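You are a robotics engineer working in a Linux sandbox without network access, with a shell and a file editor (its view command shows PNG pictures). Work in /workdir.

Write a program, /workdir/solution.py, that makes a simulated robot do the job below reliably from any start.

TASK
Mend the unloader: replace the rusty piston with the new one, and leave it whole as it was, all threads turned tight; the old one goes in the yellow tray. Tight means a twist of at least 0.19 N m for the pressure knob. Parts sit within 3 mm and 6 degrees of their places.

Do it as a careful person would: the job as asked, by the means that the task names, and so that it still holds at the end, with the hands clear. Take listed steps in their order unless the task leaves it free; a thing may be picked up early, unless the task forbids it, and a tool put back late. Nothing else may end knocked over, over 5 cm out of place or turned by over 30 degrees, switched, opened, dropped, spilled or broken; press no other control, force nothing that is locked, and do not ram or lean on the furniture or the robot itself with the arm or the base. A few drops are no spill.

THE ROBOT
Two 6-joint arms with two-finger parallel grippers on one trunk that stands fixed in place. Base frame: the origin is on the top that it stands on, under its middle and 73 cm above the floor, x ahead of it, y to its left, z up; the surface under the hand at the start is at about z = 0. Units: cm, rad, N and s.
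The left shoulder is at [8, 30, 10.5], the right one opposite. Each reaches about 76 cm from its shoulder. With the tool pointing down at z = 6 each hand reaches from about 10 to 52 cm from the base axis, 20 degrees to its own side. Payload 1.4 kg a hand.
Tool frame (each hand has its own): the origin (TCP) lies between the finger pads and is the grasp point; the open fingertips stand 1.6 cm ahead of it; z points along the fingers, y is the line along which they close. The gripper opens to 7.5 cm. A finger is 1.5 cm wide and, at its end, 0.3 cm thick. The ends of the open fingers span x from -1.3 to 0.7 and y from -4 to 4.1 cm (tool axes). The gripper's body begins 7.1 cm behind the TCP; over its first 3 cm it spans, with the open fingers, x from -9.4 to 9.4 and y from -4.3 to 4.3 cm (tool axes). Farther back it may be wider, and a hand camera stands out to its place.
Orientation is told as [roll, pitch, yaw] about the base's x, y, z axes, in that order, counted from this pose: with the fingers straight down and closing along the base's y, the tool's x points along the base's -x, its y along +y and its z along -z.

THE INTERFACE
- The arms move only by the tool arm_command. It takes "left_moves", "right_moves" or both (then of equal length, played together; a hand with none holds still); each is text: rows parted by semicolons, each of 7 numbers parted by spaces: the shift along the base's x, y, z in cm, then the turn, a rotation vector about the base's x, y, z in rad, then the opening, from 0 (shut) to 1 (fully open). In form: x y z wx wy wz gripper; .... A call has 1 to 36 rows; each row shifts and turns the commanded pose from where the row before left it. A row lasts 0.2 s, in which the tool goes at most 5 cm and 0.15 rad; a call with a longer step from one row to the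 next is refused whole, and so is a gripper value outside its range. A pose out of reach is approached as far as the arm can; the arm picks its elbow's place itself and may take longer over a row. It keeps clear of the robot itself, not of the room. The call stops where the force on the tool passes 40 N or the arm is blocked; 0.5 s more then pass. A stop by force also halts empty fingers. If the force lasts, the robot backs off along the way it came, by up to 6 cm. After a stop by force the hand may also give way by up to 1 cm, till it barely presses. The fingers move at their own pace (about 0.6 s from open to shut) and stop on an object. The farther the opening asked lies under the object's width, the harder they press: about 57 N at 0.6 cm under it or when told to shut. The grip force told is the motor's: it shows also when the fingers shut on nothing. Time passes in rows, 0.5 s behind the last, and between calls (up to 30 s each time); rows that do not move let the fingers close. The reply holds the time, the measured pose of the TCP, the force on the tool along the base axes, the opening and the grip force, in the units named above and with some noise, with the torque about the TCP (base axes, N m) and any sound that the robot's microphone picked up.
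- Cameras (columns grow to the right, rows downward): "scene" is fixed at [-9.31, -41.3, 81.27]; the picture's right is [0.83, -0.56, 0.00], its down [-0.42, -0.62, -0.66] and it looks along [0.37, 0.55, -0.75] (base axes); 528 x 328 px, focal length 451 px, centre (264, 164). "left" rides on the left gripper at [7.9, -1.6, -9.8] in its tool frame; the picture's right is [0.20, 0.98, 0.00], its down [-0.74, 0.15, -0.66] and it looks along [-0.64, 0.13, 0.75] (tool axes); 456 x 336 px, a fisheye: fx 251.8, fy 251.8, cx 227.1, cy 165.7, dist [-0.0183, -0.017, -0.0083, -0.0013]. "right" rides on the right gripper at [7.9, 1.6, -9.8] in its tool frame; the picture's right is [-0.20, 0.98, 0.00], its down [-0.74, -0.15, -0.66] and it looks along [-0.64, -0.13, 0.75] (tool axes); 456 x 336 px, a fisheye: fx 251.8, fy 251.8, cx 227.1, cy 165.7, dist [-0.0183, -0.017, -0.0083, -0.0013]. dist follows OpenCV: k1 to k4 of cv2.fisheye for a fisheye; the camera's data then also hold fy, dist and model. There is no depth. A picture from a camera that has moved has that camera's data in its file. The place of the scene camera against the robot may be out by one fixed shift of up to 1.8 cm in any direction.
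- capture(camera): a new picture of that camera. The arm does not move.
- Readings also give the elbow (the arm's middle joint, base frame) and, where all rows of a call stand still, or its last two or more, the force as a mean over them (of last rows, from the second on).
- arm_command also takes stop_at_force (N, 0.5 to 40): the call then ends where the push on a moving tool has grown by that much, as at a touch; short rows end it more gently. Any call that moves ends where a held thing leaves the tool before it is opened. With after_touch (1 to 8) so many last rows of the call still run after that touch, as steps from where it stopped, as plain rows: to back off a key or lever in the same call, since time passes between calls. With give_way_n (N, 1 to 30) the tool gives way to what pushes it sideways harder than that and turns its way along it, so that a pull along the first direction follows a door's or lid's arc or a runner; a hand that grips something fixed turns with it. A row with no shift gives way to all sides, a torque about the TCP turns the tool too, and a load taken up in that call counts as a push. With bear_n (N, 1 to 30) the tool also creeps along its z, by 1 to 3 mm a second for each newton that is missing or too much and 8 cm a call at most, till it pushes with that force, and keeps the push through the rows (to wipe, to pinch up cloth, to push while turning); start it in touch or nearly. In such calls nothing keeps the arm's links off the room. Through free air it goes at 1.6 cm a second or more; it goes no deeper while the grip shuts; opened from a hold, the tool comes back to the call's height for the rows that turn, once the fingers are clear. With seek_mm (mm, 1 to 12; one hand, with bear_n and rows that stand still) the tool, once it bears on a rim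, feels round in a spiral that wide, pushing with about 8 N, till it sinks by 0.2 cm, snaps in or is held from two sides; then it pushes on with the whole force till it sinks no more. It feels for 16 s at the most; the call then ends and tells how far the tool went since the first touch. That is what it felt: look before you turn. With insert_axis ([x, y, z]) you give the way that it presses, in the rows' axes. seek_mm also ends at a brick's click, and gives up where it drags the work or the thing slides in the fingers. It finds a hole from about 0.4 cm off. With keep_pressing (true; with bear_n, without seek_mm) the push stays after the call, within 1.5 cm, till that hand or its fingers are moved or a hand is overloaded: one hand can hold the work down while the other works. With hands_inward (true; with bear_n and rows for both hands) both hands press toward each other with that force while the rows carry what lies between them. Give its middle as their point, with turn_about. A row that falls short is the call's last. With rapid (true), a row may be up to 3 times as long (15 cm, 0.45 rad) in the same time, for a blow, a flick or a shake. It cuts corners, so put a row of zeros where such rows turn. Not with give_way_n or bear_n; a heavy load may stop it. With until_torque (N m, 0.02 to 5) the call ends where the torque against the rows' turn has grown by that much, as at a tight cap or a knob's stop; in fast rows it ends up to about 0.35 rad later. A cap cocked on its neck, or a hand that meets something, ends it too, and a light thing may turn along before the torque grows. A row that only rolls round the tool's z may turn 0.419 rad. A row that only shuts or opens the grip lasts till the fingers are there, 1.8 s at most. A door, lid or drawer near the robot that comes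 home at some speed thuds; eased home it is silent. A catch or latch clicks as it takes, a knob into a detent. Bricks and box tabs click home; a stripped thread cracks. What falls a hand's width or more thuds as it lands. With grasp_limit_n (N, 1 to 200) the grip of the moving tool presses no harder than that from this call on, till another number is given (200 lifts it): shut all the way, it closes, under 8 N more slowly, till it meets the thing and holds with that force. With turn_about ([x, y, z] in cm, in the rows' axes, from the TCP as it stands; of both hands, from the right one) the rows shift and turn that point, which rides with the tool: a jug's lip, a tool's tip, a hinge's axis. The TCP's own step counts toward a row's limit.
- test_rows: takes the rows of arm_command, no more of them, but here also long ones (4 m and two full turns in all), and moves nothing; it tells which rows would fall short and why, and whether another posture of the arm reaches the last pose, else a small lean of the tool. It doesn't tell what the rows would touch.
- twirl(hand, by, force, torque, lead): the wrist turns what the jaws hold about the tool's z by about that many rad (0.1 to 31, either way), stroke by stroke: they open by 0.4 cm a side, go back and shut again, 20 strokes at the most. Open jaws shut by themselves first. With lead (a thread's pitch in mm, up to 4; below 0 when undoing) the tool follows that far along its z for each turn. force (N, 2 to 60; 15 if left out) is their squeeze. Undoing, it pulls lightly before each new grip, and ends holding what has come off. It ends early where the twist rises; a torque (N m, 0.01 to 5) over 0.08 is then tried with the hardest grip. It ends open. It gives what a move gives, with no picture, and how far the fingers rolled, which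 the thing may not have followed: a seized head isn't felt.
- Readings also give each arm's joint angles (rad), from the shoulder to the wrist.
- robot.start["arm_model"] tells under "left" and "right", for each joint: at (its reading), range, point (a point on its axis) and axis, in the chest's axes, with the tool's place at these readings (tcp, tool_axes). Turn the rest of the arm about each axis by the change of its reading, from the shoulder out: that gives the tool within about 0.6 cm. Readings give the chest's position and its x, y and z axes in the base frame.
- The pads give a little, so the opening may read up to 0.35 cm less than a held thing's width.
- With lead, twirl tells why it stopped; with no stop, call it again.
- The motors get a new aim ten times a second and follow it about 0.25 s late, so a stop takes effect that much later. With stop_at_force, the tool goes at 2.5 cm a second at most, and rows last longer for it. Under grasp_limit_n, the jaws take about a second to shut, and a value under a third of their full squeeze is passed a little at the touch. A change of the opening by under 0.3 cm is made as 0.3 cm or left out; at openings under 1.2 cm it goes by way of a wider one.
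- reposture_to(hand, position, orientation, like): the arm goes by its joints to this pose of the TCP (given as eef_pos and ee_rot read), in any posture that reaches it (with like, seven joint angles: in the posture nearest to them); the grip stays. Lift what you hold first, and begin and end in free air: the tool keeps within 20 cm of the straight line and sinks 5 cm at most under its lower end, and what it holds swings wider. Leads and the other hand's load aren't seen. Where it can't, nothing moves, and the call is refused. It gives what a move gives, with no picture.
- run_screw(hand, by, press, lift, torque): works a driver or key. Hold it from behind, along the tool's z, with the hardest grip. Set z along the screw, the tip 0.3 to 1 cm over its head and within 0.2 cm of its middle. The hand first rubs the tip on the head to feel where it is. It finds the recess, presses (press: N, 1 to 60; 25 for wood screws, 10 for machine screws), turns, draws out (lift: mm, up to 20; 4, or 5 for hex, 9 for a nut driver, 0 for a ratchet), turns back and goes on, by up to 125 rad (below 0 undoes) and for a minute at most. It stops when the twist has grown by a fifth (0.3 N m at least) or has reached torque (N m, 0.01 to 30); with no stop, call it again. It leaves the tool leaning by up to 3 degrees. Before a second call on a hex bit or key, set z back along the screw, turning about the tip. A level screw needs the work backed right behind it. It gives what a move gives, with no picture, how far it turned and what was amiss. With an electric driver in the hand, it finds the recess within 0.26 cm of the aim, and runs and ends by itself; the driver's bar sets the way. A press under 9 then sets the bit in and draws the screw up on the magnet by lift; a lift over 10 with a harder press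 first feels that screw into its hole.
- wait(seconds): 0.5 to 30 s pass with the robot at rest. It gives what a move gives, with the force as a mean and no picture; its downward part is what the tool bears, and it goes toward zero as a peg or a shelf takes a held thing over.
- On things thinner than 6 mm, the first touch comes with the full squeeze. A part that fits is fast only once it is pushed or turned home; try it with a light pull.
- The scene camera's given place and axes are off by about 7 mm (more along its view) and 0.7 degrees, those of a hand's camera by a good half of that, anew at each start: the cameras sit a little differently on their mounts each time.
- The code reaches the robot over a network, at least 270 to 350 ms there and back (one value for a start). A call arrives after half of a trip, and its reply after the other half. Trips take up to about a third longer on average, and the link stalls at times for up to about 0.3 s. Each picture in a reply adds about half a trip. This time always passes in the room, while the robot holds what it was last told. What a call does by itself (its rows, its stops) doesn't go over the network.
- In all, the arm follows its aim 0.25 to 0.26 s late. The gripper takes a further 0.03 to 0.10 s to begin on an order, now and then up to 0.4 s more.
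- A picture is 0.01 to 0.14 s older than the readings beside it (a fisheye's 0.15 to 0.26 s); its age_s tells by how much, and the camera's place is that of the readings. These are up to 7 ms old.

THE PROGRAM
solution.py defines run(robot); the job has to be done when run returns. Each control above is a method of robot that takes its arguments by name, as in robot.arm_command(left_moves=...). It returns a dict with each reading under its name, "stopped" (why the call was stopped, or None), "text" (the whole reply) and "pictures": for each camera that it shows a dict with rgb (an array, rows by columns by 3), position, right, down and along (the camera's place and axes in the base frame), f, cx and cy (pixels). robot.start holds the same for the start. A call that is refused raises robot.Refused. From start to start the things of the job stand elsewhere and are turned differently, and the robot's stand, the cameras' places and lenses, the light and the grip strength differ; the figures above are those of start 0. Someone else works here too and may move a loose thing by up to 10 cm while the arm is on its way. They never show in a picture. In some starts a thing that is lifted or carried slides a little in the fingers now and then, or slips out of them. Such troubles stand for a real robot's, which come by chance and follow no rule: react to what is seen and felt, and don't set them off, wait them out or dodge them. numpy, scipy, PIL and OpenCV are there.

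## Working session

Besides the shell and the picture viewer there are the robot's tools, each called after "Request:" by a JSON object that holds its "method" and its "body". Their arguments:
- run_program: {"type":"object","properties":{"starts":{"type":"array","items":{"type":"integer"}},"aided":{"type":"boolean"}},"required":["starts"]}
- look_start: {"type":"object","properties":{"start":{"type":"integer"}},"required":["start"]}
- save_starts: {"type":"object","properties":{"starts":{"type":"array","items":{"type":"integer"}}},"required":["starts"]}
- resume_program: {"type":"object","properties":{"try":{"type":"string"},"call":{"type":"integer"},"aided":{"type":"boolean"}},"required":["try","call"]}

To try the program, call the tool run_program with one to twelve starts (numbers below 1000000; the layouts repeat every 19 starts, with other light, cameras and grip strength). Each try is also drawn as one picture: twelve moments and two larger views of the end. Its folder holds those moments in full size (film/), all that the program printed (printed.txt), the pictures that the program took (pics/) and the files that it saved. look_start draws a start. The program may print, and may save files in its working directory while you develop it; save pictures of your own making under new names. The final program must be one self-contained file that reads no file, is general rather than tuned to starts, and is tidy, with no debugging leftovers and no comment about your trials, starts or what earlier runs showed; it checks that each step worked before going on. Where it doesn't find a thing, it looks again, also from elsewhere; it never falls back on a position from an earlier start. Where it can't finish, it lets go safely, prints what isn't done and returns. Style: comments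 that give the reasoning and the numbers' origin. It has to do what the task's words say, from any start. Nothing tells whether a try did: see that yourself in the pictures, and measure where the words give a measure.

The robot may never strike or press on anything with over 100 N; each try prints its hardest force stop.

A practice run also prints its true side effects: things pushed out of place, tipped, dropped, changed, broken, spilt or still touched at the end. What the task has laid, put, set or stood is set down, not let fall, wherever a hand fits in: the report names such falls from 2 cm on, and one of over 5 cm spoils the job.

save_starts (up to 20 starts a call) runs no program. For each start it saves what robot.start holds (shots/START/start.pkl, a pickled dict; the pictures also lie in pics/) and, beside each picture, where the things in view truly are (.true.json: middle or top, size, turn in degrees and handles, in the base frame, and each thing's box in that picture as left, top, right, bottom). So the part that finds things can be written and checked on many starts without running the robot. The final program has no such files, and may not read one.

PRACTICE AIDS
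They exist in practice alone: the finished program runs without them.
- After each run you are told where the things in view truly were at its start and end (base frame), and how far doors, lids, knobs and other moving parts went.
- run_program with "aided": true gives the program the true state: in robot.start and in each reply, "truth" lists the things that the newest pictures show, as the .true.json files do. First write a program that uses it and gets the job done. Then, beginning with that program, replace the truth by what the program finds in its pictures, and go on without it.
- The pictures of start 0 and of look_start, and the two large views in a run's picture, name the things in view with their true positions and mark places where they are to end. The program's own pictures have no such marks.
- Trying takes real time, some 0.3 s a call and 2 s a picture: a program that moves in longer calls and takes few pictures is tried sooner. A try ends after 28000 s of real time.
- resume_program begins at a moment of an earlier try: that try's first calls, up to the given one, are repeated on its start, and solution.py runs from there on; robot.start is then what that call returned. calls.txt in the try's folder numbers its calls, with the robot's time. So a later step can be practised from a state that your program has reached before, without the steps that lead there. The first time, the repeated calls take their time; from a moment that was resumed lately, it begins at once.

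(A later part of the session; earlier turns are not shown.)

```bash
cd /workdir && cat src/20_view.py src/30_find.py; cat harness.py; cat aft.py
```

```text
# ---------------------------------------------------------------------------- pictures

# Points along edges, the direction out of the thing at each, and the layer to look in.
Outline = namedtuple("Outline", "points outward layers")
# The shift and turn that bring an outline onto its edges, the share of its points that
# found one, and the information matrix of the six numbers.
Fit = namedtuple("Fit", "shift turn share information")


def outline_of(points, outward, layer):
    return Outline(points, np.broadcast_to(outward, points.shape), np.full(len(points), layer))


def joined(outlines):
    return Outline(*map(np.concatenate, zip(*outlines)))


def kept(outline, keep):
    return Outline(*(column[keep] for column in outline))


def picture_axes(picture):
    columns = np.array([picture["right"], picture["down"], picture["along"]]).T
    return Rotation.from_matrix(columns).as_matrix()


class View:
    """A picture and the camera that took it; a hand's camera also knows its mount and grip."""

    def __init__(self, picture, mount=None, opening=None):
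        self.rgb = np.asarray(picture["rgb"], np.float32)
        self.size = np.array(self.rgb.shape[1::-1])
        self.focal = np.array([picture["f"], picture.get("fy", picture["f"])])
        self.centre = np.array([picture["cx"], picture["cy"]])
        self.dist = picture["dist"] if picture.get("model") == "fisheye" else None
        self.eye, self.axes = np.array(picture["position"], float), picture_axes(picture)
        self.mount, self.opening = mount, opening
        self.set_colours(np.median(self.rgb, (0, 1)))

    def set_colours(self, grey):
        """Make the layers, in units of the bench's grey, which takes out light and cast."""
        red, green, blue = np.moveaxis(cv2.GaussianBlur(self.rgb, (0, 0), 0.6) / (grey + 1), -1, 0)
        bright = (red + green + blue) / 3
        faint_green = 5 * cv2.GaussianBlur(green - (red + blue) / 2, (0, 0), 0.8)  # for the O-ring
        self.layers = np.array([bright, -bright, red - (green + blue) / 2, blue - (red + green) / 2,
                                (red + green) / 2 - blue, faint_green, bright], np.float32)

    def _lens(self, angle):
        return 1 + sum(k * angle ** (2 * n + 2) for n, k in enumerate(self.dist))

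    def project(self, points):
        local = (points - self.eye) @ self.axes
        if self.dist is None:
            scale = 1 / np.maximum(local[..., 2], 1e-6)
        else:
            radius = length(local[..., :2]) + 1e-12
            angle = np.minimum(np.arctan2(radius, local[..., 2]), 1.3)  # the lens ends sooner
            scale = angle * self._lens(angle) / radius
        return self.centre + self.focal * local[..., :2] * scale[..., None]

    def rays(self, pixels):
        flat = (pixels - self.centre) / self.focal
        angle = radius = length(flat)[..., None]
        if self.dist is None:
            angle = np.arctan(radius)
        else:
            for _ in range(8):
                angle = radius / self._lens(np.minimum(angle, 1.3))
        return np.concatenate([unit(flat) * np.sin(angle), np.cos(angle)], -1) @ self.axes.T

    def on_level(self, pixels, z):
        """Where the pixels' rays meet the level plane at height z."""
        rays = self.rays(pixels)
        return self.eye + rays * (z - self.eye[2]) / np.minimum(rays[..., 2:], -1e-6)

    def sample(self, layers, pixels):
        """Layer values at an array of pixels with two leading axes."""
        u, v = np.moveaxis(np.clip(pixels, 1, self.size - 2), -1, 0)
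        stack = self.layers.reshape(-1, self.size[0])
        return cv2.remap(stack, np.float32(u), np.float32(v + layers * self.size[1]), cv2.INTER_CUBIC)

    def value(self, layer, points):
        """A layer's values where a list of points shows."""
        pixels = self.project(points).reshape(-1, 2)
        padded = np.resize(pixels, (len(pixels) // 1000 + 1, 1000, 2))
        return self.sample(layer, padded).ravel()[:len(pixels)].reshape(points.shape[:-1])

    def sees(self, points, solids=(), margin=0.15):
        """Which points are in the picture and hidden by neither the hand nor the solids."""
        pixels = self.project(points)
        seen = ((pixels > 3) & (pixels < self.size - 4)).all(-1)
        if self.dist is not None:
            seen &= length(pixels - self.centre) < 0.49 * self.size[0]  # the fisheye's circle
        if self.mount is not None:
            eye, axes = self.mount
            lines = (points[seen] - self.eye) @ self.axes @ axes.T
            # The hand lies between 5 and 15 cm from its camera.
            steps = np.minimum(np.arange(5.0, 15.1, 0.4), length(lines)[:, None] - 2 * margin)
            along = eye + unit(lines)[:, None] * steps[..., None]
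            seen[seen] = ~inside_hand(along, self.opening, margin).any(1)
        for solid in solids:
            seen &= ~solid.crosses(self.eye, points, margin)
        return seen

    def edges(self, outline):
        """An outline's pixels and their outward normals in the picture."""
        pixels = self.project(outline.points)
        rays = unit(outline.points - self.eye)
        return pixels, unit(self.project(outline.points + 0.01 * np.cross(
            rays, np.cross(outline.outward, rays))) - pixels)


def squared_to_sight(points, tangents, outward, eye):
    """The direction out of an edge that is square both to the edge and to the sight line."""
    normals = unit(np.cross(tangents, points - eye))
    return normals * np.where((normals * outward).sum(-1) < 0, -1, 1)[:, None]


def circle_outline(centre, axis, radius, layer, eye, count):
    side = unit(np.cross(axis, centre - eye) + 1e-6 * X)
    spokes = heading((np.arange(count) + 0.5) * 2 * np.pi / count) @ [side, np.cross(axis, side), axis]
    points = centre + radius * spokes
    return outline_of(points, squared_to_sight(points, np.cross(axis, spokes), spokes, eye), layer)


def contrast(view, outline, pixels, normals, gap, free=None):
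    """For each row of pixels, how well it parts the inside from the outside, from -1 to 1.

    Each point counts up to a step of 0.2 greys, so that a few strong edges cannot win.
    With a mask, only free pixels count; a row may lose a third of its points unpunished.
    """
    steps = (view.sample(outline.layers, pixels - gap * normals)
             - view.sample(outline.layers, pixels + gap * normals))
    steps = np.clip(np.where(outline.layers == STEEL, abs(steps), steps) / 0.2, -1, 1)
    if free is None:
        return steps.mean(1)
    counts = cv2.remap(free, np.float32(pixels), None, cv2.INTER_NEAREST)
    return (steps * counts).sum(1) / np.maximum(counts.sum(1), 0.67 * steps.shape[1])


def strongest_edges(view, layers, pixels, normals, reach):
    """Offset along its normal (pixels) and strength of the best edge near each pixel."""
    offsets = span(reach + 1, 0.5)
    line = pixels[:, None] + offsets[:, None] * normals[:, None]
    aside = normals[:, None, ::-1] * [1, -1]
    profile = np.mean([view.sample(layers[:, None], line + k * aside) for k in (-1, 0, 1)], 0)
    fall = profile[:, :-2] - profile[:, 2:]
    fall = np.where(layers[:, None] == STEEL, abs(fall), fall)
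    best = 1 + np.argmax(fall[:, 1:-1] * np.exp(-0.5 * (offsets[2:-2] / reach) ** 2), 1)
    before, peak, after = (fall[np.arange(len(best)), best + k] for k in (-1, 0, 1))
    fraction = 0.5 * (before - after) / np.minimum(before - 2 * peak + after, -1e-9)
    return offsets[best + 1] + 0.5 * np.clip(fraction, -1, 1), peak


def fit_outline(view, outline, pivot, sigma, axes=np.eye(3), reaches=(5, 3, 2, 2)):
    """Move an outline rigidly onto the picture's edges.

    sigma is the doubt in its shift along and its turn about the given axes through the pivot.
    """
    prior = np.diag(1 / np.square(sigma))
    move, information = np.zeros(6), np.zeros((6, 6))
    if len(outline.points) < 10:
        return Fit(move[:3], np.eye(3), 0.0, information)

    def moved():
        spin = turn(axes @ move[3:])
        points = (outline.points - pivot) @ spin.T + pivot + axes @ move[:3]
        return Outline(points, outline.outward @ spin.T, outline.layers)

    for reach in reaches:
        pixels, normals = view.edges(moved())
        offsets, strength = strongest_edges(view, outline.layers, pixels, normals, reach)
        targets = pixels + offsets[:, None] * normals
        # Grain alone makes falls of about 0.015 greys a pixel; from 0.07 on an edge is sure.
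        trust = np.clip((strength - 0.015) / 0.055, 0, 1)
        for _ in range(4):
            points = moved().points
            misses = [((view.project(points + nudge) - targets) * normals).sum(1)
                      for nudge in np.vstack([np.zeros(3), 1e-3 * np.eye(3)])]
            miss, slopes = misses[0], (np.array(misses[1:]) - misses[0]).T / 1e-3
            jacobian = np.hstack([slopes @ axes, np.cross(points - pivot, slopes) @ axes])
            # Neighbouring points share their errors, so each counts as good to 0.6 pixel only.
            weights = trust / (1 + (4 * miss / reach) ** 2) / 0.6 ** 2
            information = jacobian.T @ (jacobian * weights[:, None])
            move -= np.linalg.solve(information + prior, jacobian.T @ (weights * miss) + prior @ move)
    share = np.mean((abs(miss) < 0.8) & (trust > 0.1))
    return Fit(axes @ move[:3], turn(axes @ move[3:]), share, information)


def shifted_onto_edges(view, outline, shifts, gap):
    """The outline at the best of the given shifts, and that shift."""
    pixels = view.project(outline.points + shifts[:, None])
    shift = shifts[np.argmax(contrast(view, outline, pixels, view.edges(outline)[1], gap))]
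    return outline._replace(points=outline.points + shift), shift


def measure_mount(view, nominal):
    """The camera's true place and axes in the tool frame, from its view of the open fingers."""
    view.eye, view.axes = nominal
    share = (np.arange(7) + 0.5)[:, None, None] / 7
    runs = np.diff(FINGER_OUTLINE, axis=0)
    points = (FINGER_OUTLINE[:-1] + share * runs).reshape(-1, 3) + view.opening / 2 * Y
    fingers = []
    for side in (1, -1):
        corners, tangents = points * [1, side, 1], np.tile(runs, (7, 1)) * [1, side, 1]
        fingers.append(outline_of(corners, side * unit(np.cross(corners - view.eye, tangents)), DARK))
    # The mount is off by about 4 mm and 0.4 degrees, by the robot's data.
    shifts = grid(span(0.96, 0.12), span(0.7, 0.1), span(0.96, 0.12))
    outline, shift = shifted_onto_edges(view, joined(fingers), shifts, 2.5)
    fit = fit_outline(view, outline, view.eye + shift, [0.4] * 3 + [0.005] * 3, reaches=(4, 3, 2, 2))
    if fit.share < 0.6:
        return None
    return view.eye - fit.turn.T @ (shift + fit.shift), fit.turn.T @ view.axes


# ------------------------------------------------------------------------ finding things

DISC_TOP = KNOB_SEAT + DISC_HEIGHT


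def plate_outline(valve, eye):
    """The dark foot plate's edge and its four bright washers."""
    outlines = []
    for across, along in ((0, 1), (1, 0)):
        for side in (1, -1):
            outward = side * valve.axes[:, across]
            # The far edge shows by its top, the near one by its bottom.
            z = PLATE_TOP if (eye - valve.foot) @ outward < PLATE_HALF[across] else 0.0
            points = (at(valve.foot, z) + PLATE_HALF[across] * outward
                      + span(PLATE_HALF[along] - 0.3, 0.36)[:, None] * valve.axes[:, along])
            outlines.append(outline_of(
                points, squared_to_sight(points, valve.axes[:, along], outward, eye), DARK))
    for corner in grid([1, -1], [1, -1], [1]):
        centre = valve.foot + valve.axes @ (corner * WASHER_AT)
        outlines.append(circle_outline(centre, UP, WASHER_RADIUS, BRIGHT, eye, 8))
    return joined(outlines)


def visible(view, outline, solids):
    return kept(outline, view.sees(outline.points, solids))


def is_red(redness, greenness, brightness):
    """The knob's red, as against the orange of the tray's shaded wall."""
    return (redness > 0.55 * brightness + 0.2) & (greenness < -redness)


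def red_discs(view):
    """Places of red spots on black that are as large as the disc of a screwed-on knob would be there."""
    red = is_red(*view.layers[[RED, GREEN, BRIGHT]])
    _, _, stats, centres = cv2.connectedComponentsWithStats(red.astype(np.uint8))
    discs, ring = [], heading(np.arange(16) * np.pi / 8)
    for area, centre in zip(stats[1:, cv2.CC_STAT_AREA], centres[1:]):
        top = view.on_level(centre, DISC_TOP)
        expected = cv2.contourArea(np.float32(view.project(top + DISC_RADIUS * ring))) + 1
        if area > 15 and 0.55 < area / expected < 1.9 and np.median(view.value(BRIGHT, top + 1.7 * ring)) < 0.7:
            discs.append(top)
    return discs


def find_valve(view, knob):
    """The valve with its knob on, anywhere within the arms' reach, or None.

    It is a red disc over brass ports on a dark plate. The leaflet's printed valves are flat,
    so their ports and plates are not where a sight line expects them.
    """
    best, best_score = None, 0.55
    shifts = grid(span(1.6, 0.2), span(1.6, 0.2))  # a camera that is 6 degrees off sees the plate 1 cm off
    for top, yaw in product(red_discs(view), span(np.pi / 2, 0.035)):
        valve, solids = Valve(at(top, 0.0), yaw), [knob.placed(at(top, KNOB_SEAT))]
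        outline = visible(view, plate_outline(valve, view.eye), valve.solids() + solids)
        outline = kept(outline, outline.layers == DARK)
        if not (8 < top[0] < 50 and abs(top[1]) < 30) or len(outline.points) < 25:
            continue
        scores = contrast(view, outline, view.project(outline.points + shifts[:, None]), view.edges(outline)[1], 1.5)
        ports = valve.foot + shifts[np.argmax(scores)] + grid([-0.5, 0.5], span(3.6, 0.6), [2.0]) @ valve.axes.T
        ports = ports[view.sees(ports, solids)]
        brass = view.value(YELLOW, ports) > 0.4 * view.value(BRIGHT, ports)
        if scores.max() > best_score and brass.sum() > 0.5 * len(brass):
            best, best_score = valve, scores.max()
    return best


def move_camera(view, pivot, shift, spin):
    """Move the camera so that a thing that seemed shifted and turned about a pivot no longer does."""
    view.eye = pivot + spin.T @ (view.eye - pivot - shift)
    view.axes = spin.T @ view.axes


def anchor_on_knob(view, valve):
    """Shift a camera that is some cm off till the knob's disc is in its place. True if that was seen."""
    top = at(valve.foot, DISC_TOP)
    discs = [disc for disc in red_discs(view) if apart(disc, top) < 6]
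    if discs:
        move_camera(view, top, min(discs, key=lambda disc: apart(disc, top)) - top, np.eye(3))
    return bool(discs)


def swing_onto_plate(view, valve, solids):
    """Turn an anchored camera about the disc till the plate is about in its place. True if that shows."""
    top, outline = at(valve.foot, DISC_TOP), visible(view, plate_outline(valve, view.eye), solids)
    if len(outline.points) < 30:
        return False
    # The robot's data allow 6 degrees (0.1 rad); the valve's yaw is only rough so far.
    spins = np.array([turn(vector) for vector in grid(span(0.12, 0.015), span(0.12, 0.015), span(0.16, 0.02))])
    rows = view.project((outline.points - top) @ spins.transpose(0, 2, 1) + top)
    scores = contrast(view, outline, rows, view.edges(outline)[1], 2.0)
    move_camera(view, top, np.zeros(3), spins[np.argmax(scores)])
    return True


def sight_valve(view, valve, solids, sigma, with_disc=False):
    """Correct the view's camera on the valve. Gives the last fit's information, or None."""
    pivot = at(valve.foot, NECK_TOP)
    outline = visible(view, plate_outline(valve, view.eye), solids)
    if len(outline.points) < 30:
        return None
    if with_disc:
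        disc = circle_outline(at(valve.foot, DISC_TOP), UP, DISC_RADIUS, RED, view.eye, 36)
        outline = joined([outline, visible(view, disc, ())])
    fit = fit_outline(view, outline, pivot, np.repeat(sigma, 3), reaches=(5, 4, 3, 2, 2))
    if fit.share < 0.65:
        return None
    move_camera(view, pivot, fit.shift, fit.turn)
    return fit.information


def part_outline(part, solid, eye, step=0.22):
    """The silhouette of a part, and the marks on its top if that faces the camera."""
    across = np.cross(solid.axis, np.cross(eye - solid.foot, solid.axis))
    facing = unit(across)
    outlines = []
    for radius, low, high in solid.sections:
        for end in (low, high):
            rim = circle_outline(solid.foot + end * solid.axis, solid.axis, radius, part.layer,
                                 eye, 2 * round(np.pi * radius / step))
            # Out of the cylinder is away from its middle, also where a rim is seen edge-on.
            away = rim.points - solid.foot - (low + high) / 2 * solid.axis
            outlines.append(rim._replace(outward=rim.outward * np.sign((rim.outward * away).sum(1))[:, None]))
        cosine = radius / max(length(across), radius)
        for side in (1, -1):
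            spoke = cosine * facing + side * np.sqrt(1 - cosine ** 2) * np.cross(solid.axis, facing)
            heights = np.arange(low + step / 2, high, step)[:, None]
            outlines.append(outline_of(solid.foot + heights * solid.axis + radius * spoke, spoke, part.layer))
    outline = joined(outlines)
    outlines = [kept(outline, ~solid.crosses(eye, outline.points + 0.04 * outline.outward, beyond=True))]
    if part.band and solid.tilt > 0.5:  # the light falls on it otherwise, but its ring shows well
        radius, low, high = part.band
        spokes = heading(span(1.3, step / 3)) @ [facing, np.cross(solid.axis, facing), solid.axis]
        for end, outward in ((low, -solid.axis), (high, solid.axis)):
            points = solid.foot + end * solid.axis + radius * spokes
            normals = squared_to_sight(points, np.cross(solid.axis, spokes), outward, eye)
            outlines.append(outline_of(points, normals, GREEN))
        return joined(outlines)
    for radius, height, layer in part.marks:
        centre = solid.foot + height * solid.axis
        mark = circle_outline(centre, solid.axis, radius, layer, eye, 2 * round(np.pi * radius / step))
        proud = mark.points + 0.02 * (unit(mark.points - centre) + (1 if height else -1) * solid.axis)
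        outlines.append(kept(mark, ~solid.crosses(eye, proud)))
    return joined(outlines)


def fit_part(view, part, solid, sigma, axes=np.eye(3), solids=(), reaches=(4, 3, 2, 2)):
    """The part moved onto its edges in the picture."""
    fit = fit_outline(view, visible(view, part_outline(part, solid, view.eye), solids),
                      solid.middle, sigma, axes, reaches)
    return part.about(solid.middle + fit.shift, fit.turn @ solid.axis)

# ======================= practice harness (never part of the final file) =======================
import pickle as _pk, contextlib as _cl, traceback as _tb, time as _tm, json as _js
np.set_printoptions(suppress=True,precision=2,linewidth=200)
_NAMES={'knob':'pressure knob','spring':'blue spring','guide':'piston guide','rusty piston':'rusty piston','new piston':'new piston'}
class _H: log=[]; truth={}; seen={}; job=None; t=0; valve=None; views=[]; n=0
class _Proxy:
    def __init__(s,r,replay=None):
        s.r=r; s.Refused=getattr(r,'Refused',Exception); s.replay=replay or []; s.start=s.replay.pop(0)[2] if replay else r.start
        _H.log.append(('start',{},s.start)); s.note(s.start)
    def note(s,o):
        if o.get('truth') is not None and o.get('pictures'):
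            _H.seen={t['name']:t for t in o['truth'] if not(t['name']=='leaflet' and abs(t['centre'][1])>25)}; _H.truth.update(_H.seen)
            if _H.valve is None and 'pressure knob' in _H.seen: _H.valve=at(_H.seen['pressure knob']['centre'],0)
    def __getattr__(s,name):
        def call(**kw):
            o=s.replay.pop(0)[2] if s.replay else getattr(s.r,name)(**kw)
            _H.n+=1; _H.log.append((name,kw,o)); s.note(o); _H.t=o.get('time',_H.t)
            if name=='arm_command':
                k='left' if 'left_moves' in kw else 'right'; rows=kw[k+'_moves'].split(';')
                a=_H.job and [a for a in _H.job.arms if a.side==k][0]
                extra=[x for x in o if 'out of reach' in x or 'sound' in x or 'heard' in x or 'microphone' in x]
                print(f'   #{_H.n} t{o["time"]} {k[0]} n{len(rows)} {o[k+"_eef_pos"]} {o[k+"_ee_rot"]} F{o[k+"_force"]} Tz{o[k+"_wrist_torque"][2]} op{o[k+"_opening"]}',('!! '+str(o['stopped'])) if o['stopped'] else '',('!! '+str([(x,o[x]) for x in extra])) if extra else '')
            return o
        return call
def _to_world(p): return np.array(p,float)-_H.valve+_H.job.bench.valve.foot
def _true(part,seen=True):
    t=(_H.seen if seen else _H.truth).get(_NAMES[part.name])
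    return None if t is None else (_to_world(t['centre']),t['tilt'])
_HH={'new piston':2.2,'rusty piston':2.2,'spring':1.6,'guide':1.05,'knob':3.}
def _mid(p,s): return s.foot+_HH[p.name]*s.axis
def _wrap(cls,name,after=None):
    f=getattr(cls,name)
    def g(*a,**k):
        nm=' '.join(getattr(x,'name',getattr(x,'side',x)) for x in a[1:] if isinstance(x,(Part,Arm,str)))
        if after is None: print(f'> {name} {nm} #{_H.n} t{_H.t}')
        r=f(*a,**k)
        if after: after(r,*a)
        return r
    setattr(cls,name,g)
def _after_look(v,job,*a):
    v.index=_H.n; arm=a[0] if a else None
    _H.views.append(dict(n=_H.n,eye=v.eye.copy(),axes=v.axes.copy(),mount=v.mount,opening=v.opening,side=arm and arm.side,tool=arm and arm.tool(),
        load=arm and arm.load and (arm.load.sections,arm.load.foot,arm.load.axis),
        parts=[(p.name,p.place,p.solid and (p.solid.foot,p.solid.axis)) for p in job.parts],
        bench=job.bench and dict(valve=(job.bench.valve.foot,job.bench.valve.yaw),tray=job.bench.tray and tuple(job.bench.tray),leaflet=tuple(job.bench.leaflet))))
    if arm is not None and arm.load is not None and _H.valve is not None:
        p=[p for p in job.parts if p.place=='hand'][0]; t=_true(p)
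        if t: print(f'  HELD {p.name} #{_H.n} true-believed (tool axes)',(t[0]-_mid(p,arm.held()))@arm.tool()[1],'tilt',t[1],'believed',round(np.degrees(arm.held().tilt),1))
def _after_valve(v,job,arm):
    d=_H.views[-1]; print('  VALVEFIX',v.eye-d['eye']); d['eye']=v.eye.copy(); d['tool']=arm.tool()
def _after_cal(r,job,arm): print('  CAL',arm.side,len(arm.sightings),'of',len(r),'dq',np.degrees(arm.offsets),'shift',arm.shift,'mount',arm.mount[0]-arm.told_mount[0])
def _after_survey(r,job):
    b=job.bench; print('  BENCH valve',b.valve.foot,round(b.valve.yaw,2),'main',job.main.side,'leaflet',b.leaflet.point,b.leaflet.normal,'tray',b.tray and (b.tray.centre,round(np.degrees(b.tray.yaw))))
    if _H.valve is not None:
        L=_H.truth.get('leaflet'); T=_H.truth.get('scrap')
        if L: n=heading(np.radians(L['yaw']+90)); print('  LEAFLET err',round((b.leaflet.point-(_to_world(L['centre'])-9.65*n))@n,1),L['yaw']+90,round(np.degrees(np.arcsin(b.leaflet.normal[1]))))
        if T and b.tray: print('  TRAY err',(b.tray.centre-_to_world(T['top']))[:2],(np.degrees(b.tray.yaw)-T['yaw']+90)%180-90)
for _n in 'bring take_from_valve take_from_bench park scrap insert unscrew screw_on lower_in wiggle survey rest recover locate locate_tray withdraw make_room'.split(): _wrap(Job,_n)
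def _after_resight(r,job,view,part,*a):
    t=_true(part) if _H.valve is not None else None
    print('  PART',part.name,f'#{_H.n}',(t[0]-_mid(part,part.solid)) if t else '[0 0 0] unseen','tilt',t and t[1],'believed',round(np.degrees(part.solid.tilt)),'same' if r is True or r is np.True_ else 'CHANGED','at',part.solid.middle)
def _after_locate(r,job,part,*a):
    if r: _after_resight(True,job,None,part)
_wrap(Job,'resight',_after_resight); _wrap(Job,'locate',_after_locate)
_wrap(Job,'look',_after_look); _wrap(Job,'scene',_after_look); _wrap(Job,'look_at_valve',_after_valve); _wrap(Job,'calibrate',_after_cal); _wrap(Job,'survey',_after_survey)
def _log(name,fmt):
    f=globals()[name]
    def g(*a,**k):
        r=f(*a,**k); m=fmt(r,*a,**k)
        if m: print('  '+m)
        return r
    globals()[name]=g
_log('plan_grasp',lambda r,b,arms,p,s,direct=False: None if direct else f'GRASP {p.name} '+('None' if r is None else f'{r.arm.side} spin {wrapped(r.yaw-r.arm.bearing(s.middle)):.2f} pitch {r.pitch} op {r.opening:.1f}'))
_log('parking_pose',lambda r,b,arm,p,arms: f'SPOT {p.name} {r and (r.point,round(r.spin,2))} pitch {arm.pitch:.2f}')
_log('find_load',lambda r,v,p,s,ax: length(r.middle-s.middle)>.33 and f'SLID {p.name} #{_H.n} {(r.middle-s.middle)@ax}')
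_log('find_in_valve',lambda r,v,p,b: f'INVALVE {p.name} #{_H.n} {r[0]:.2f} {r[1] and r[1].foot-b.valve.foot}')
_log('find_part',lambda r,v,p,b,near,radius,**k: (r[1] is not None or 'fallen' not in k) and f'FOUND {p.name} #{_H.n} r{radius} {r[0]:.2f} {r[1] and (r[1].middle,round(np.degrees(r[1].tilt)))}')
# deliberate drops: drop=<part>:<goal>:<tilt>
_travel=Job.travel
import os as _os
_START=int(_os.getcwd().split('start')[-1]) if 'start' in _os.getcwd() else -1
for _m in list(MODE):
    if _m.startswith(f'{_START}:'): MODE+=['drop='+x for x in _m.split(':',1)[1].split(',')]
def _t(job,arm,goal):
    _travel(job,arm,goal)
    for m in list(MODE):
        if m.startswith('drop=') and arm.load is not None:
            name,g,tilt=m[5:].split(':'); part,goal_=job.steps[0]
            if part.name.split()[0]==name and g==goal_:
                MODE.remove(m); print('  DROP',m); rng=np.random.default_rng(_H.n); pose=arm.pose()
                if float(tilt):
                    if g=='valve': pose=pose._replace(point=pose.point+7*unit(at(arm.base,0)-at(pose.point,0))); job.straight(arm,pose,2.5)
                    for _ in range(30):
                        yaw=rng.uniform(-1.6,1.6); p=Pose(at(pose.point,5 if g=='valve' else 4),yaw,-float(tilt)*rng.choice([-1,1])*heading(arm.bearing(pose.point)+yaw+np.pi/2))
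                        if arm.slack(p)>.05 and job.bench.clearance(arm.skin(p,7))>.8 and route(job.bench,arm,p): _travel(job,arm,p); break
                place=arm.held().middle; arm.empty(); arm.set_grip(part.opening); raise Lost(place)
Job.travel=_t
_init=Job.__init__
def _i(s,r): _H.job=None; _init(s,r); _H.job=s
Job.__init__=_i
_run=run
def run(robot):
    replay=None
    for m in MODE:
        if m.startswith('replay='): f,n=m[7:].split(':'); replay=_pk.load(open(f'/workdir/{f}/log.pkl','rb'))['log'][:int(n)+1]
    with open('out.txt','w',buffering=1) as h, _cl.redirect_stdout(h):
        t0=_tm.process_time()
        try: _run(_Proxy(robot,replay)); print('END')
        except Exception: print('CRASH',_tb.format_exc())
        finally:
            print('cpu',round(_tm.process_time()-t0),'t',_H.t,'calls',_H.n)
            _pk.dump(dict(log=_H.log,views=_H.views,valve=_H.valve),open('log.pkl','wb'))
    print([l.strip()[:150] for l in open('out.txt') if not l.startswith((' ','>'))][-3:])
import sys,re
# compact trace after each DROP / recover
for d in sys.argv[1:]:
    print('==',d); on=False
    for l in open(d+'/out.txt'):
        l=l.rstrip()
        if 'DROP' in l or l.startswith('> recover'): on=True
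        if l.startswith('> bring') and on: on=False; print(l)
        if on and (not l.startswith('   #') or '!!' in l) and not l.startswith(('  VALVEFIX','> lower','> wiggle','> rest','> locate')): print(l.replace('true-believed (tool axes)','').replace('array','').replace('np.float64','')[:150])
```

```bash
cd /workdir && cat ds.py anom.py build.py ed.py; python aft.py runs/031_start26 | grep -v FOUND | head -80
```

```text
"""dataset of logged views"""
import pickle,glob,numpy as np,cv2
import sol
from sol import *
np.set_printoptions(suppress=True,precision=2,linewidth=200)
NAMES={'knob':'pressure knob','spring':'blue spring','guide':'piston guide','rusty piston':'rusty piston','new piston':'new piston'}
class S: pass
def steps(run):
    out=[]
    for l in open(run+'/out.txt'):
        if l.startswith('> '):
            w=l.split(); out.append((int(w[-2][1:]),' '.join(w[1:-2])))
    return out
def load(run):
    D=pickle.load(open(run+'/log.pkl','rb')); st=steps(run); out=[]
    lastb=[v['bench'] for v in D['views'] if v['bench']][-1]
    for v in D['views']:
        name,kw,o=D['log'][v['n']]; s=S(); s.run=run; s.n=v['n']; s.side=v['side']; s.raw=v
        s.step=[x for n,x in st if n<v['n'] and x.split()[0] in('take','take_from_valve','take_from_bench','park','scrap','insert','survey','set_down','recover')][-1]
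        s.pic=o['pictures'][v['side'] or 'scene']; s.tool=v['tool']; s.load=v['load'] and Solid(*v['load'])
        s.parts={p.name:p for p in make_parts()}
        for n,pl,so in v['parts']: s.parts[n].place=pl; s.parts[n].solid=so and s.parts[n].placed(*so)
        b=v['bench'] or lastb; s.bench=Bench(Valve(*b['valve']),list(s.parts.values())); s.bench.tray=b['tray'] and Tray(*b['tray']); s.bench.leaflet=Edge(*b['leaflet'])
        s.truth={}
        if o.get('truth') is not None:
            off=s.bench.valve.foot-D['valve']
            for t in o['truth']:
                for k,n in NAMES.items():
                    if t['name']==n: s.truth[k]=(np.array(t['centre'])+off,t['tilt'],t)
        out.append(s)
    return out
def view(s):
    v=View(s.pic,s.raw['mount'],s.raw['opening'])
    if s.side: v.eye,v.axes=s.raw['eye'].copy(),s.raw['axes'].copy()
    return s.bench.colour(v)
def held(s): p,a=s.tool; return Solid(s.load.sections,p+a@s.load.foot,a@s.load.axis)
def crop(v,P,half=40,scale=4,pts=(),gain=None,text=''):
    u=np.round(v.project(np.array(P,float))).astype(int); M=np.float32([[scale,0,-(u[0]-half)*scale+(scale-1)/2],[0,scale,-(u[1]-half)*scale+(scale-1)/2]])
    im=v.rgb if gain is None else v.rgb*gain
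    im=np.ascontiguousarray(np.clip(cv2.warpAffine(im,M,(2*half*scale,)*2,flags=cv2.INTER_CUBIC),0,255).astype(np.uint8))
    for col,Q in zip([(0,255,0),(255,0,255),(0,255,255)],pts):
        for q in v.project(Q):
            x,y=(M@[q[0],q[1],1]).round().astype(int)
            if 0<=x<im.shape[1] and 0<=y<im.shape[0]: im[y,x]=col; im[y,min(x+1,im.shape[1]-1)]=col
    if text: cv2.putText(im,text,(2,12),0,.4,(255,255,0),1)
    return im
def show(ims,cols,f='v/a.png'):
    h=max(i.shape[0] for i in ims); w=max(i.shape[1] for i in ims); r=-(-len(ims)//cols); o=np.zeros((r*h,cols*w,3),np.uint8)
    for k,i in enumerate(ims): o[k//cols*h:k//cols*h+i.shape[0],k%cols*w:k%cols*w+i.shape[1]]=i
    cv2.imwrite(f,o[...,::-1])
def runs(*pats): return sorted([r for p in pats for r in glob.glob(f'runs/{p}_start*')],key=lambda r:(r.split('_')[0],int(r.split('start')[1])))
import sys,re,glob,numpy as np
for d in sys.argv[1:]:
    step='';cnt={};last='';out=[];nw=0
    for l in open(d+'/out.txt'):
        l=l.rstrip()
        if l.startswith('> ') and l.split()[1] in('take_from_valve','take_from_bench','park','scrap','insert','recover'): step=l.replace('_from','')
        if l.startswith('> wiggle'): nw+=1
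        m=re.search(r'\[([^\]]*)\]',l)
        if l.startswith('  HELD'):
            v=np.array(m.group(1).split(),float); t=float(l.split('tilt')[1].split()[0])
            if abs(v).max()>.4 or abs(t-float(l.split()[-1]))>6: out.append(step[2:28]+' | '+l.replace('true-believed (tool axes)',''))
        if l.startswith('  PART'):
            v=np.array(m.group(1).split(),float)
            if 'CHANGED' in l or abs(v).max()>1.2 or ('unseen' not in l and abs(float(l.split('tilt')[1].split()[0])-float(l.split('believed')[1].split()[0]))>12): out.append(step[2:28]+' | '+l)
        if l.startswith('  VALVEFIX'):
            v=np.array(m.group(1).split(),float)
            if abs(v).max()>.3: out.append(step[2:28]+' | '+l)
        if l.startswith(('  SLID','  DROP','> recover','Stopped','CRASH')) or (l.startswith('  GRASP') and 'pitch 0.0' not in l): out.append(step[2:28]+' | '+l)
        if l.startswith('> insert') or l.startswith('> take') or l.startswith('> park'): cnt[l.split()[1][:4]]=cnt.get(l.split()[1][:4],0)+1
        if l.startswith('  INVALVE') and float(l.split('#')[1].split()[1])<.4: out.append(l)
        if l.startswith('cpu'): last=l
        if '!!' in l: out.append(step[2:28]+' | '+l[:22]+l[l.index('F['):][:150])
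        if l.startswith('  LEAFLET') and abs(float(l.split()[2]))>1: out.append(l)
        if l.startswith('  TRAY') and abs(np.array(m.group(1).split(),float)).max()>.9: out.append(l)
        if l.startswith('  CAL') and l.split()[2]!=l.split()[4]: out.append(l[:20])
    print(d,'wiggles',nw,cnt,last); print('\n'.join('   '+o for o in out)) if out else 0
import glob,sys
src=''.join(open(f).read() for f in sorted(glob.glob('/workdir/src/*.py')))
open('/workdir/sol.py','w').write(src)
if len(sys.argv)>1:
    if sys.argv[1]=='final': open('/workdir/solution.py','w').write(src)
    else: open('/workdir/solution.py','w').write(src+f'\nMODE={sys.argv[1:]!r}\n'+open('/workdir/harness.py').read())
def sub(name,*pairs):
    p='/workdir/src/'+name if not name.startswith('/') else name; s=open(p).read()
    for a,b in zip(pairs[::2],pairs[1::2]):
        assert s.count(a)==1,(s.count(a),a)
        s=s.replace(a,b)
    open(p,'w').write(s)
== runs/031_start26
  DROP drop=new:valve:0.9
> recover new piston #173 t313.5
  PART new piston #178 [-0.02  0.04  0.16] tilt 96 believed 95 same at [21.49 21.06  0.64]
  GRASP new piston left spin 1.00 pitch 0.7 op 3.1
> take_from_bench new piston #180 t323.4
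  PART new piston #182 [0.1  0.16 0.29] tilt 96 believed 95 same at [21.37 20.95  0.52]
  HELD new piston #195  [-1.13  0.15  0.69] tilt 99 believed 97.1
  SLID new piston #195 [-0.51 -0.04  0.05]
> insert left new piston #195 t355.9
> park left new piston #195 t355.9
  SPOT new piston (([25.23, 23.95,  0.  ]), (0.9)) pitch -0.80
  HELD new piston #199  [-0.83 -0.09  0.21] tilt 27 believed 23.5
  SLID new piston #199 [-0.52  0.2   0.94]
  PART new piston #208 [0.47 0.21 0.39] tilt 0 believed 0 same at [25.26 23.97  1.76]
  GRASP new piston left spin 0.90 pitch 0.0 op 4.4
> take_from_bench new piston #209 t374.3
  PART new piston #211 [0.21 0.04 0.17] tilt 0 believed 0 same at [25.52 24.14  1.98]
  PART new piston #213 [ 0.19 -0.03  0.22] tilt 0 believed 0 same at [25.54 24.21  1.93]
  PART new piston #215 [ 0.16 -0.    0.23] tilt 0 believed 0 same at [25.57 24.19  1.92]
  HELD new piston #220  [-0.19 -0.1  -0.32] tilt 1 believed 0.1
> insert left new piston #220 t390.7
  HELD new piston #223  [-0.08  0.04 -0.17] tilt 1 believed 0.2
  HELD new piston #229  [ 0.   -0.05 -0.05] tilt 0 believed 0.4
  INVALVE new piston #247 0.60 [0.08 0.   2.8 ]
> bring guide valve #247 t422.8
```

```bash
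cd /workdir && awk '/> bring guide valve/{on=1} on' runs/031_start26/out.txt | cut -c1-170 | head -150; grep -n MODE= solution.py | cut -c1-400
```

```text
> bring guide valve #247 t422.8
  GRASP guide left spin 0.90 pitch 0.0 op 5.6
> take_from_bench guide #248 t422.8
   #249 t427.2 l n12 [29.36, 0.75, 9.48] [-0.023, 0.037, -0.042] F[0.3, -0.5, 1.5] Tz0.0 op5.56  
  FOUND guide #250 r2.0 1.00 (array([29.72,  0.49,  1.15]), 0)
  PART guide #250 [-0.09  0.09 -0.13] tilt 0 believed 0 same at [29.72  0.49  1.15]
   #251 t430.8 l n8 [29.28, 0.77, 5.2] [-0.019, 0.037, -0.042] F[0.1, -0.3, 0.4] Tz0.0 op5.56  
  FOUND guide #252 r2.0 1.00 (array([29.76,  0.47,  1.1 ]), 0)
  PART guide #252 [-0.13  0.11 -0.07] tilt 0 believed 0 same at [29.76  0.47  1.1 ]
   #253 t433.5 l n3 [29.41, 0.68, 3.18] [-0.019, 0.035, -0.04] F[0.2, 0.8, 0.7] Tz0.02 op5.56  
  FOUND guide #254 r2.0 1.00 (array([29.76,  0.52,  1.09]), 0)
  PART guide #254 [-0.12  0.06 -0.06] tilt 0 believed 0 same at [29.76  0.52  1.09]
   #255 t435.7 l n1 [29.38, 0.76, 2.93] [-0.01, 0.037, -0.042] F[-1.4, 1.9, 0.0] Tz-0.01 op5.56  
   #256 t437.1 l n1 [29.44, 0.81, 2.84] [-0.007, 0.044, -0.042] F[0.4, -0.9, 0.4] Tz0.0 op2.85  
   #257 t438.6 l n3 [29.3, 0.94, 4.6] [0.006, 0.056, -0.042] F[-0.8, 0.3, -0.7] Tz-0.03 op2.85  
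  HELD guide #258 true-believed (tool axes) [0.08 0.04 0.1 ] tilt 1 believed 1.3
> insert left guide #258 t438.6
   #260 t443.4 l n14 [29.26, 12.23, 10.5] [-0.009, 0.045, 0.208] F[-0.1, -0.8, -0.4] Tz0.01 op2.85  
  HELD guide #261 true-believed (tool axes) [ 0.09 -0.   -0.07] tilt 0 believed 0.3
  VALVEFIX [-0.05 -0.06  0.02]
   #262 t445.0 l n1 [29.37, 12.2, 10.79] [-0.011, 0.042, 0.208] F[-1.7, -0.2, -1.0] Tz0.0 op2.85  
   #263 t446.1 l n1 [29.44, 12.3, 10.79] [-0.016, 0.046, 0.208] F[-1.0, -1.0, -0.1] Tz-0.03 op2.85  
  HELD guide #264 true-believed (tool axes) [-0.03  0.02 -0.03] tilt 1 believed 0.1
  VALVEFIX [-0.02 -0.02  0.01]
> lower_in left guide #264 t446.1
   #265 t447.7 l n1 [29.57, 12.34, 10.57] [-0.017, 0.042, 0.208] F[2.0, -2.1, 1.1] Tz0.07 op2.85  
   #266 t448.9 l n1 [29.51, 12.32, 10.14] [-0.018, 0.046, 0.209] F[-1.4, 1.0, -1.2] Tz-0.04 op2.85  
   #267 t449.9 l n1 [29.44, 12.37, 9.66] [-0.016, 0.05, 0.213] F[-0.3, -0.6, 0.1] Tz-0.01 op2.85  
   #268 t451.0 l n1 [29.43, 12.36, 9.26] [-0.017, 0.05, 0.211] F[0.4, -0.8, 0.7] Tz0.0 op2.85  
   #269 t452.1 l n1 [29.38, 12.34, 8.89] [-0.018, 0.049, 0.211] F[-0.2, -0.9, -0.2] Tz-0.02 op2.85  
   #270 t453.1 l n1 [29.45, 12.31, 8.6] [-0.019, 0.047, 0.211] F[0.3, -0.4, 0.9] Tz0.03 op2.85  
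   #271 t454.2 l n1 [29.44, 12.36, 8.29] [-0.019, 0.047, 0.211] F[-0.4, -0.4, 0.6] Tz0.03 op2.85  
   #272 t455.2 l n1 [29.41, 12.32, 7.96] [-0.021, 0.047, 0.211] F[0.0, -1.1, 0.7] Tz0.02 op2.85  
   #273 t456.3 l n1 [29.4, 12.3, 7.44] [-0.021, 0.047, 0.211] F[0.1, -0.3, 1.1] Tz0.01 op2.85  
   #274 t457.3 l n1 [29.41, 12.29, 7.43] [-0.021, 0.047, 0.211] F[0.8, -1.0, 4.5] Tz-0.02 op2.85  
> wiggle left #274 t457.3
   #275 t460.4 l n11 [29.38, 12.26, 7.46] [-0.026, 0.05, 0.213] F[-0.5, -0.2, 2.0] Tz-0.01 op2.85  
   #276 t461.5 l n1 [29.38, 12.29, 7.48] [-0.033, 0.051, 0.213] F[1.8, -1.6, 1.9] Tz0.0 op2.85  
   #277 t462.7 l n1 [29.29, 12.33, 7.46] [-0.03, 0.052, 0.212] F[-0.9, -0.1, 0.4] Tz-0.02 op5.55  
   #278 t464.2 l n3 [29.22, 12.41, 9.32] [-0.026, 0.058, 0.213] F[-1.0, 0.3, 0.2] Tz0.02 op5.55  
  VALVEFIX [ 0.06  0.05 -0.02]
  INVALVE guide #279 0.99 [0.  0.  4.8]
> bring spring valve #279 t464.2
  GRASP spring left spin 0.60 pitch 0.0 op 5.1
> take_from_bench spring #280 t464.2
   #281 t468.4 l n11 [20.27, 4.93, 9.27] [-0.028, 0.033, -0.492] F[-0.7, 1.4, -0.2] Tz-0.03 op5.14  
  FOUND spring #282 r2.0 1.00 (array([20.75,  4.54,  1.55]), 0)
  PART spring #282 [-0.12  0.14 -0.07] tilt 0 believed 0 same at [20.75  4.54  1.55]
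  FOUND knob #282 r6.0 0.92 (array([17.38, 10.69,  3.23]), 0)
   #283 t471.6 l n7 [20.43, 4.94, 5.95] [-0.033, 0.028, -0.494] F[0.4, -0.7, -0.1] Tz0.04 op5.14  
  FOUND spring #284 r2.0 0.96 (array([20.82,  4.51,  1.44]), 0)
  PART spring #284 [-0.19  0.17  0.03] tilt 0 believed 0 same at [20.82  4.51  1.44]
  FOUND knob #284 r6.0 0.91 (array([17.37, 10.67,  3.16]), 0)
   #285 t474.3 l n4 [20.44, 4.75, 2.5] [-0.028, 0.03, -0.495] F[0.4, -1.5, 0.1] Tz0.0 op5.14  
   #286 t475.4 l n1 [20.54, 4.9, 2.31] [-0.022, 0.036, -0.496] F[-1.6, 0.3, 0.3] Tz0.03 op5.14  
  FOUND spring #287 r2.0 0.83 (array([20.81,  4.56,  1.57]), 0)
  PART spring #287 [-0.18  0.12 -0.1 ] tilt 0 believed 0 same at [20.81  4.56  1.57]
   #288 t477.1 l n1 [20.48, 5.04, 2.33] [-0.019, 0.042, -0.495] F[-1.5, 2.2, -0.8] Tz0.0 op5.14  
   #289 t478.2 l n1 [20.66, 4.98, 2.58] [-0.023, 0.039, -0.503] F[-0.5, 0.0, -0.7] Tz-0.02 op5.14  
   #290 t479.5 l n1 [20.7, 4.99, 2.67] [-0.026, 0.037, -0.503] F[0.3, 0.3, 0.3] Tz0.0 op2.5  
   #291 t481.0 l n3 [20.76, 5.19, 5.05] [-0.024, 0.038, -0.503] F[1.1, -0.7, -1.0] Tz0.02 op2.5  
  HELD spring #292 true-believed (tool axes) [0.24 0.13 0.06] tilt 0 believed 0.1
> insert left spring #292 t481.0
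   #294 t485.8 l n14 [29.78, 12.33, 10.78] [-0.025, 0.035, -0.098] F[-0.5, -0.2, 0.0] Tz0.01 op2.5  
  HELD spring #295 true-believed (tool axes) [ 0.05  0.01 -0.05] tilt 1 believed 0.4
  VALVEFIX [-0.02  0.03 -0.02]
   #296 t487.4 l n1 [29.69, 12.33, 10.69] [-0.026, 0.042, -0.092] F[-0.2, 1.3, -0.2] Tz-0.03 op2.5  
   #297 t488.5 l n1 [29.63, 12.23, 10.57] [-0.026, 0.044, -0.091] F[-1.9, 1.6, -0.7] Tz-0.05 op2.5  
  HELD spring #298 true-believed (tool axes) [-0.01 -0.05 -0.06] tilt 1 believed 0.1
  VALVEFIX [ 0.05  0.01 -0.  ]
> lower_in left spring #298 t488.5
   #299 t490.1 l n1 [29.54, 12.16, 10.22] [-0.026, 0.044, -0.091] F[0.7, 0.3, -0.3] Tz0.01 op2.5  
   #300 t491.2 l n1 [29.45, 12.23, 9.63] [-0.023, 0.045, -0.084] F[-0.7, 0.8, -1.0] Tz0.02 op2.5  
   #301 t492.2 l n1 [29.64, 12.23, 9.4] [-0.026, 0.04, -0.089] F[-1.4, 0.6, -1.0] Tz0.03 op2.5  
   #302 t493.3 l n1 [29.56, 12.19, 9.03] [-0.026, 0.04, -0.091] F[-0.4, -1.6, 0.0] Tz0.0 op2.5  
   #303 t494.4 l n1 [29.61, 12.21, 9.01] [-0.028, 0.035, -0.091] F[1.7, -1.2, 3.8] Tz0.02 op2.5  
   #304 t495.5 l n1 [29.61, 12.2, 8.99] [-0.028, 0.035, -0.091] F[1.7, -1.6, 6.8] Tz-0.01 op2.5  
> wiggle left #304 t495.5
   #305 t498.7 l n11 [29.56, 12.15, 8.99] [-0.03, 0.03, -0.093] F[4.9, 0.5, 5.9] Tz-0.02 op2.5  
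   #306 t499.8 l n1 [29.53, 12.15, 9.04] [-0.03, 0.031, -0.092] F[1.8, -0.9, 0.1] Tz-0.02 op2.5  
   #307 t501.1 l n1 [29.54, 12.15, 8.93] [-0.03, 0.031, -0.092] F[1.2, -0.5, -1.1] Tz0.01 op5.12  
   #308 t502.7 l n4 [29.4, 12.22, 11.96] [-0.026, 0.039, -0.092] F[-1.8, 1.3, -1.7] Tz-0.01 op5.12  
  VALVEFIX [-0.03 -0.01  0.02]
  INVALVE spring #309 0.96 [ 0.   -0.08  6.3 ]
> bring knob valve #309 t502.7
  GRASP knob left spin 0.30 pitch 0.0 op 7.1
> take_from_bench knob #310 t502.7
   #311 t507.0 l n11 [17.05, 11.06, 9.09] [-0.035, 0.033, -0.78] F[1.4, -0.7, 0.3] Tz0.0 op7.11  
  FOUND knob #312 r2.0 0.95 (array([17.38, 10.75,  3.11]), 0)
  PART knob #312 [-0.04  0.13 -0.13] tilt 0 believed 0 same at [17.38 10.75  3.11]
   #313 t509.9 l n6 [17.14, 11.0, 8.87] [-0.037, 0.027, -0.782] F[-1.2, -0.1, 0.3] Tz0.02 op7.11  
  FOUND knob #314 r2.0 0.94 (array([17.46, 10.8 ,  3.09]), 0)
  PART knob #314 [-0.13  0.08 -0.12] tilt 0 believed 0 same at [17.46 10.8   3.09]
   #315 t513.0 l n7 [17.23, 11.01, 2.79] [-0.039, 0.023, -0.78] F[-0.3, 0.6, 0.1] Tz0.01 op7.11  
   #316 t514.0 l n1 [17.19, 11.19, 2.6] [-0.033, 0.032, -0.787] F[-0.7, 0.8, -0.7] Tz0.04 op7.11  
  FOUND knob #317 r2.0 0.84 (array([17.39, 10.76,  3.06]), 0)
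  PART knob #317 [-0.06  0.13 -0.09] tilt 0 believed 0 same at [17.39 10.76  3.06]
   #318 t516.6 l n1 [17.25, 11.26, 2.61] [-0.029, 0.031, -0.787] F[-0.2, -0.4, 0.1] Tz-0.01 op4.42  
   #319 t518.1 l n3 [17.23, 11.47, 4.73] [-0.021, 0.042, -0.789] F[0.4, -0.1, -1.3] Tz-0.03 op4.42  
  HELD knob #320 true-believed (tool axes) [0.04 0.15 0.08] tilt 1 believed 0.9
> insert left knob #320 t518.1
   #321 t524.5 l n24 [29.12, 12.06, 12.9] [0.017, 0.031, 1.005] F[0.4, 0.3, -0.1] Tz-0.02 op4.39  
  HELD knob #322 true-believed (tool axes) [0.1  0.05 2.22] tilt 1 believed 0.4
  VALVEFIX [-0.06 -0.08  0.01]
  SLID knob #322 [ 0.29 -0.09  1.38]
   #323 t526.1 l n1 [29.42, 12.41, 14.3] [0.019, 0.031, 1.009] F[-2.7, 1.0, -3.0] Tz0.02 op4.39  
  HELD knob #324 true-believed (tool axes) [-0.28  0.05  0.83] tilt 1 believed 0.5
  VALVEFIX [-0.03 -0.    0.06]
  SLID knob #324 [-0.17  0.07  0.86]
   #325 t527.9 l n1 [29.55, 12.46, 15.14] [0.021, 0.045, 1.016] F[-1.4, -0.7, -1.0] Tz0.0 op4.39  
   #326 t529.0 l n1 [29.52, 12.34, 15.16] [0.016, 0.049, 1.005] F[0.9, 0.7, -0.8] Tz0.0 op4.39  
   #327 t530.0 l n1 [29.47, 12.35, 15.12] [0.016, 0.054, 1.014] F[3.5, -2.2, 1.3] Tz0.02 op4.39  
   #328 t531.1 l n1 [29.31, 12.33, 15.11] [0.019, 0.056, 1.011] F[-3.1, 1.8, -2.5] Tz0.03 op4.39  
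   #329 t532.2 l n1 [29.4, 12.23, 15.15] [0.016, 0.052, 1.008] F[3.3, -1.7, 1.2] Tz-0.05 op4.39  
   #330 t535.2 l n11 [29.33, 12.3, 11.15] [0.016, 0.054, 1.01] F[0.3, -0.6, 1.2] Tz0.03 op4.39  
> lower_in left knob #330 t535.2
   #331 t536.3 l n1 [29.32, 12.2, 10.78] [0.014, 0.054, 1.009] F[2.2, -1.2, 0.7] Tz-0.02 op4.39  
   #332 t537.5 l n1 [29.39, 12.32, 10.49] [0.012, 0.056, 1.009] F[-2.8, -0.4, -0.8] Tz0.05 op4.39  
   #333 t538.6 l n1 [29.36, 12.22, 10.1] [0.014, 0.061, 1.007] F[0.9, -0.3, 0.8] Tz0.03 op4.39  
   #334 t539.6 l n1 [29.4, 12.17, 9.81] [0.012, 0.065, 1.009] F[0.0, -0.6, 2.3] Tz-0.01 op4.41  
   #335 t540.7 l n1 [29.41, 12.16, 9.8] [0.01, 0.065, 1.009] F[1.5, -1.7, 5.7] Tz0.0 op4.41  
> wiggle left #335 t540.7
   #336 t543.7 l n11 [29.36, 12.13, 9.79] [0.011, 0.07, 1.007] F[0.9, -0.9, 4.0] Tz-0.02 op4.41  
> screw_on left #336 t543.7
   #337 t547.9 l n16 [29.54, 12.02, 9.37] [0.005, -0.035, -2.7] F[1.1, 0.4, 3.6] Tz0.05 op4.41  
   #338 t549.2 l n1 [29.49, 12.08, 9.25] [0.005, -0.033, -2.7] F[0.2, -0.4, 0.4] Tz0.01 op7.5  
   #339 t552.9 l n14 [29.33, 12.19, 7.52] [0.037, 0.031, 1.408] F[-2.3, 0.6, -1.2] Tz-0.03 op7.5  
   #340 t554.7 l n1 [29.31, 12.18, 7.52] [0.037, 0.03, 1.408] F[0.0, 0.9, -0.6] Tz-0.01 op4.39  
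   #341 t559.2 l n18 [29.44, 11.95, 7.22] [-0.005, -0.056, -2.698] F[0.1, -0.4, 2.5] Tz0.04 op4.39  
   #342 t560.5 l n1 [29.4, 12.06, 7.04] [-0.007, -0.054, -2.696] F[0.3, -0.3, 1.5] Tz-0.02 op7.48  
   #343 t564.2 l n14 [29.33, 12.19, 7.5] [0.037, 0.033, 1.405] F[1.4, -0.6, 0.1] Tz-0.02 op7.48  
   #344 t566.1 l n1 [29.29, 12.19, 7.5] [0.038, 0.032, 1.41] F[1.6, 0.0, 1.1] Tz-0.04 op4.39  
   #345 t570.7 l n18 [29.45, 11.98, 7.14] [-0.005, -0.052, -2.697] F[2.3, -4.7, 2.6] Tz0.07 op4.39  
   #346 t571.9 l n1 [29.37, 12.07, 6.96] [-0.009, -0.054, -2.698] F[0.5, -0.5, 1.1] Tz-0.01 op7.48  
   #347 t575.7 l n14 [29.35, 12.19, 7.4] [0.035, 0.031, 1.407] F[4.3, -1.5, 0.8] Tz-0.04 op7.48  
   #348 t577.5 l n1 [29.31, 12.19, 7.38] [0.038, 0.033, 1.409] F[-1.8, 0.0, 0.5] Tz0.01 op4.39  
   #349 t582.0 l n18 [29.46, 11.97, 7.03] [-0.004, -0.053, -2.691] F[2.3, -2.6, 5.1] Tz0.03 op4.39  
   #350 t583.3 l n1 [29.36, 12.1, 6.73] [-0.007, -0.054, -2.691] F[0.6, -0.1, 0.2] Tz0.01 op7.48  
   #351 t587.0 l n14 [29.4, 12.17, 7.29] [0.033, 0.032, 1.407] F[0.9, -0.1, 0.1] Tz0.0 op7.48  
   #352 t588.9 l n1 [29.3, 12.14, 7.26] [0.037, 0.032, 1.405] F[-0.7, 0.8, -0.9] Tz0.02 op4.39  
   #353 t593.5 l n18 [29.49, 11.99, 6.92] [-0.007, -0.056, -2.697] F[-1.0, -0.8, 0.8] Tz0.02 op4.39  
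   #354 t594.7 l n1 [29.49, 12.15, 6.65] [-0.009, -0.05, -2.697] F[0.1, -1.3, -0.5] Tz-0.01 op7.5  
   #355 t598.4 l n14 [29.31, 12.23, 7.26] [0.033, 0.033, 1.407] F[2.6, -1.0, 1.5] Tz-0.03 op7.5  
   #356 t600.6 l n1 [29.28, 12.23, 7.25] [0.037, 0.033, 1.41] F[-0.3, 0.2, -0.2] Tz0.01 op4.42  
   #357 t605.1 l n18 [29.43, 11.97, 6.94] [-0.007, -0.05, -2.632] F[2.6, -3.7, 4.6] Tz0.05 op4.42  
   #358 t606.3 l n2 [29.41, 11.99, 6.92] [-0.002, -0.049, -2.697] F[1.1, -3.5, 3.4] Tz0.07 op4.42  
   #359 t607.6 l n1 [29.41, 12.02, 6.79] [-0.007, -0.05, -2.7] F[0.8, -1.4, 1.3] Tz-0.01 op7.5  
   #360 t611.3 l n14 [29.33, 12.17, 7.16] [0.037, 0.033, 1.41] F[-1.0, -0.7, 0.0] Tz-0.01 op7.5  
   #361 t613.2 l n1 [29.3, 12.13, 7.17] [0.037, 0.03, 1.408] F[0.6, 0.5, 0.2] Tz-0.05 op4.41  
   #362 t614.5 l n2 [29.33, 12.17, 7.16] [0.028, 0.04, 1.293] F[1.6, -0.4, 1.6] Tz0.01 op4.41  
1976:MODE=['dev', '22:spring:valve:0.9', '21:new:valve:0.9', '23:new:valve:0.9', '25:new:valve:0.9,spring:valve:0.9', '26:new:valve:0.9', '27:new:valve:0.9', '28:rusty:tray:0.9,spring:valve:0.9', '29:new:valve:0.9,guide:bench:0.9']
```

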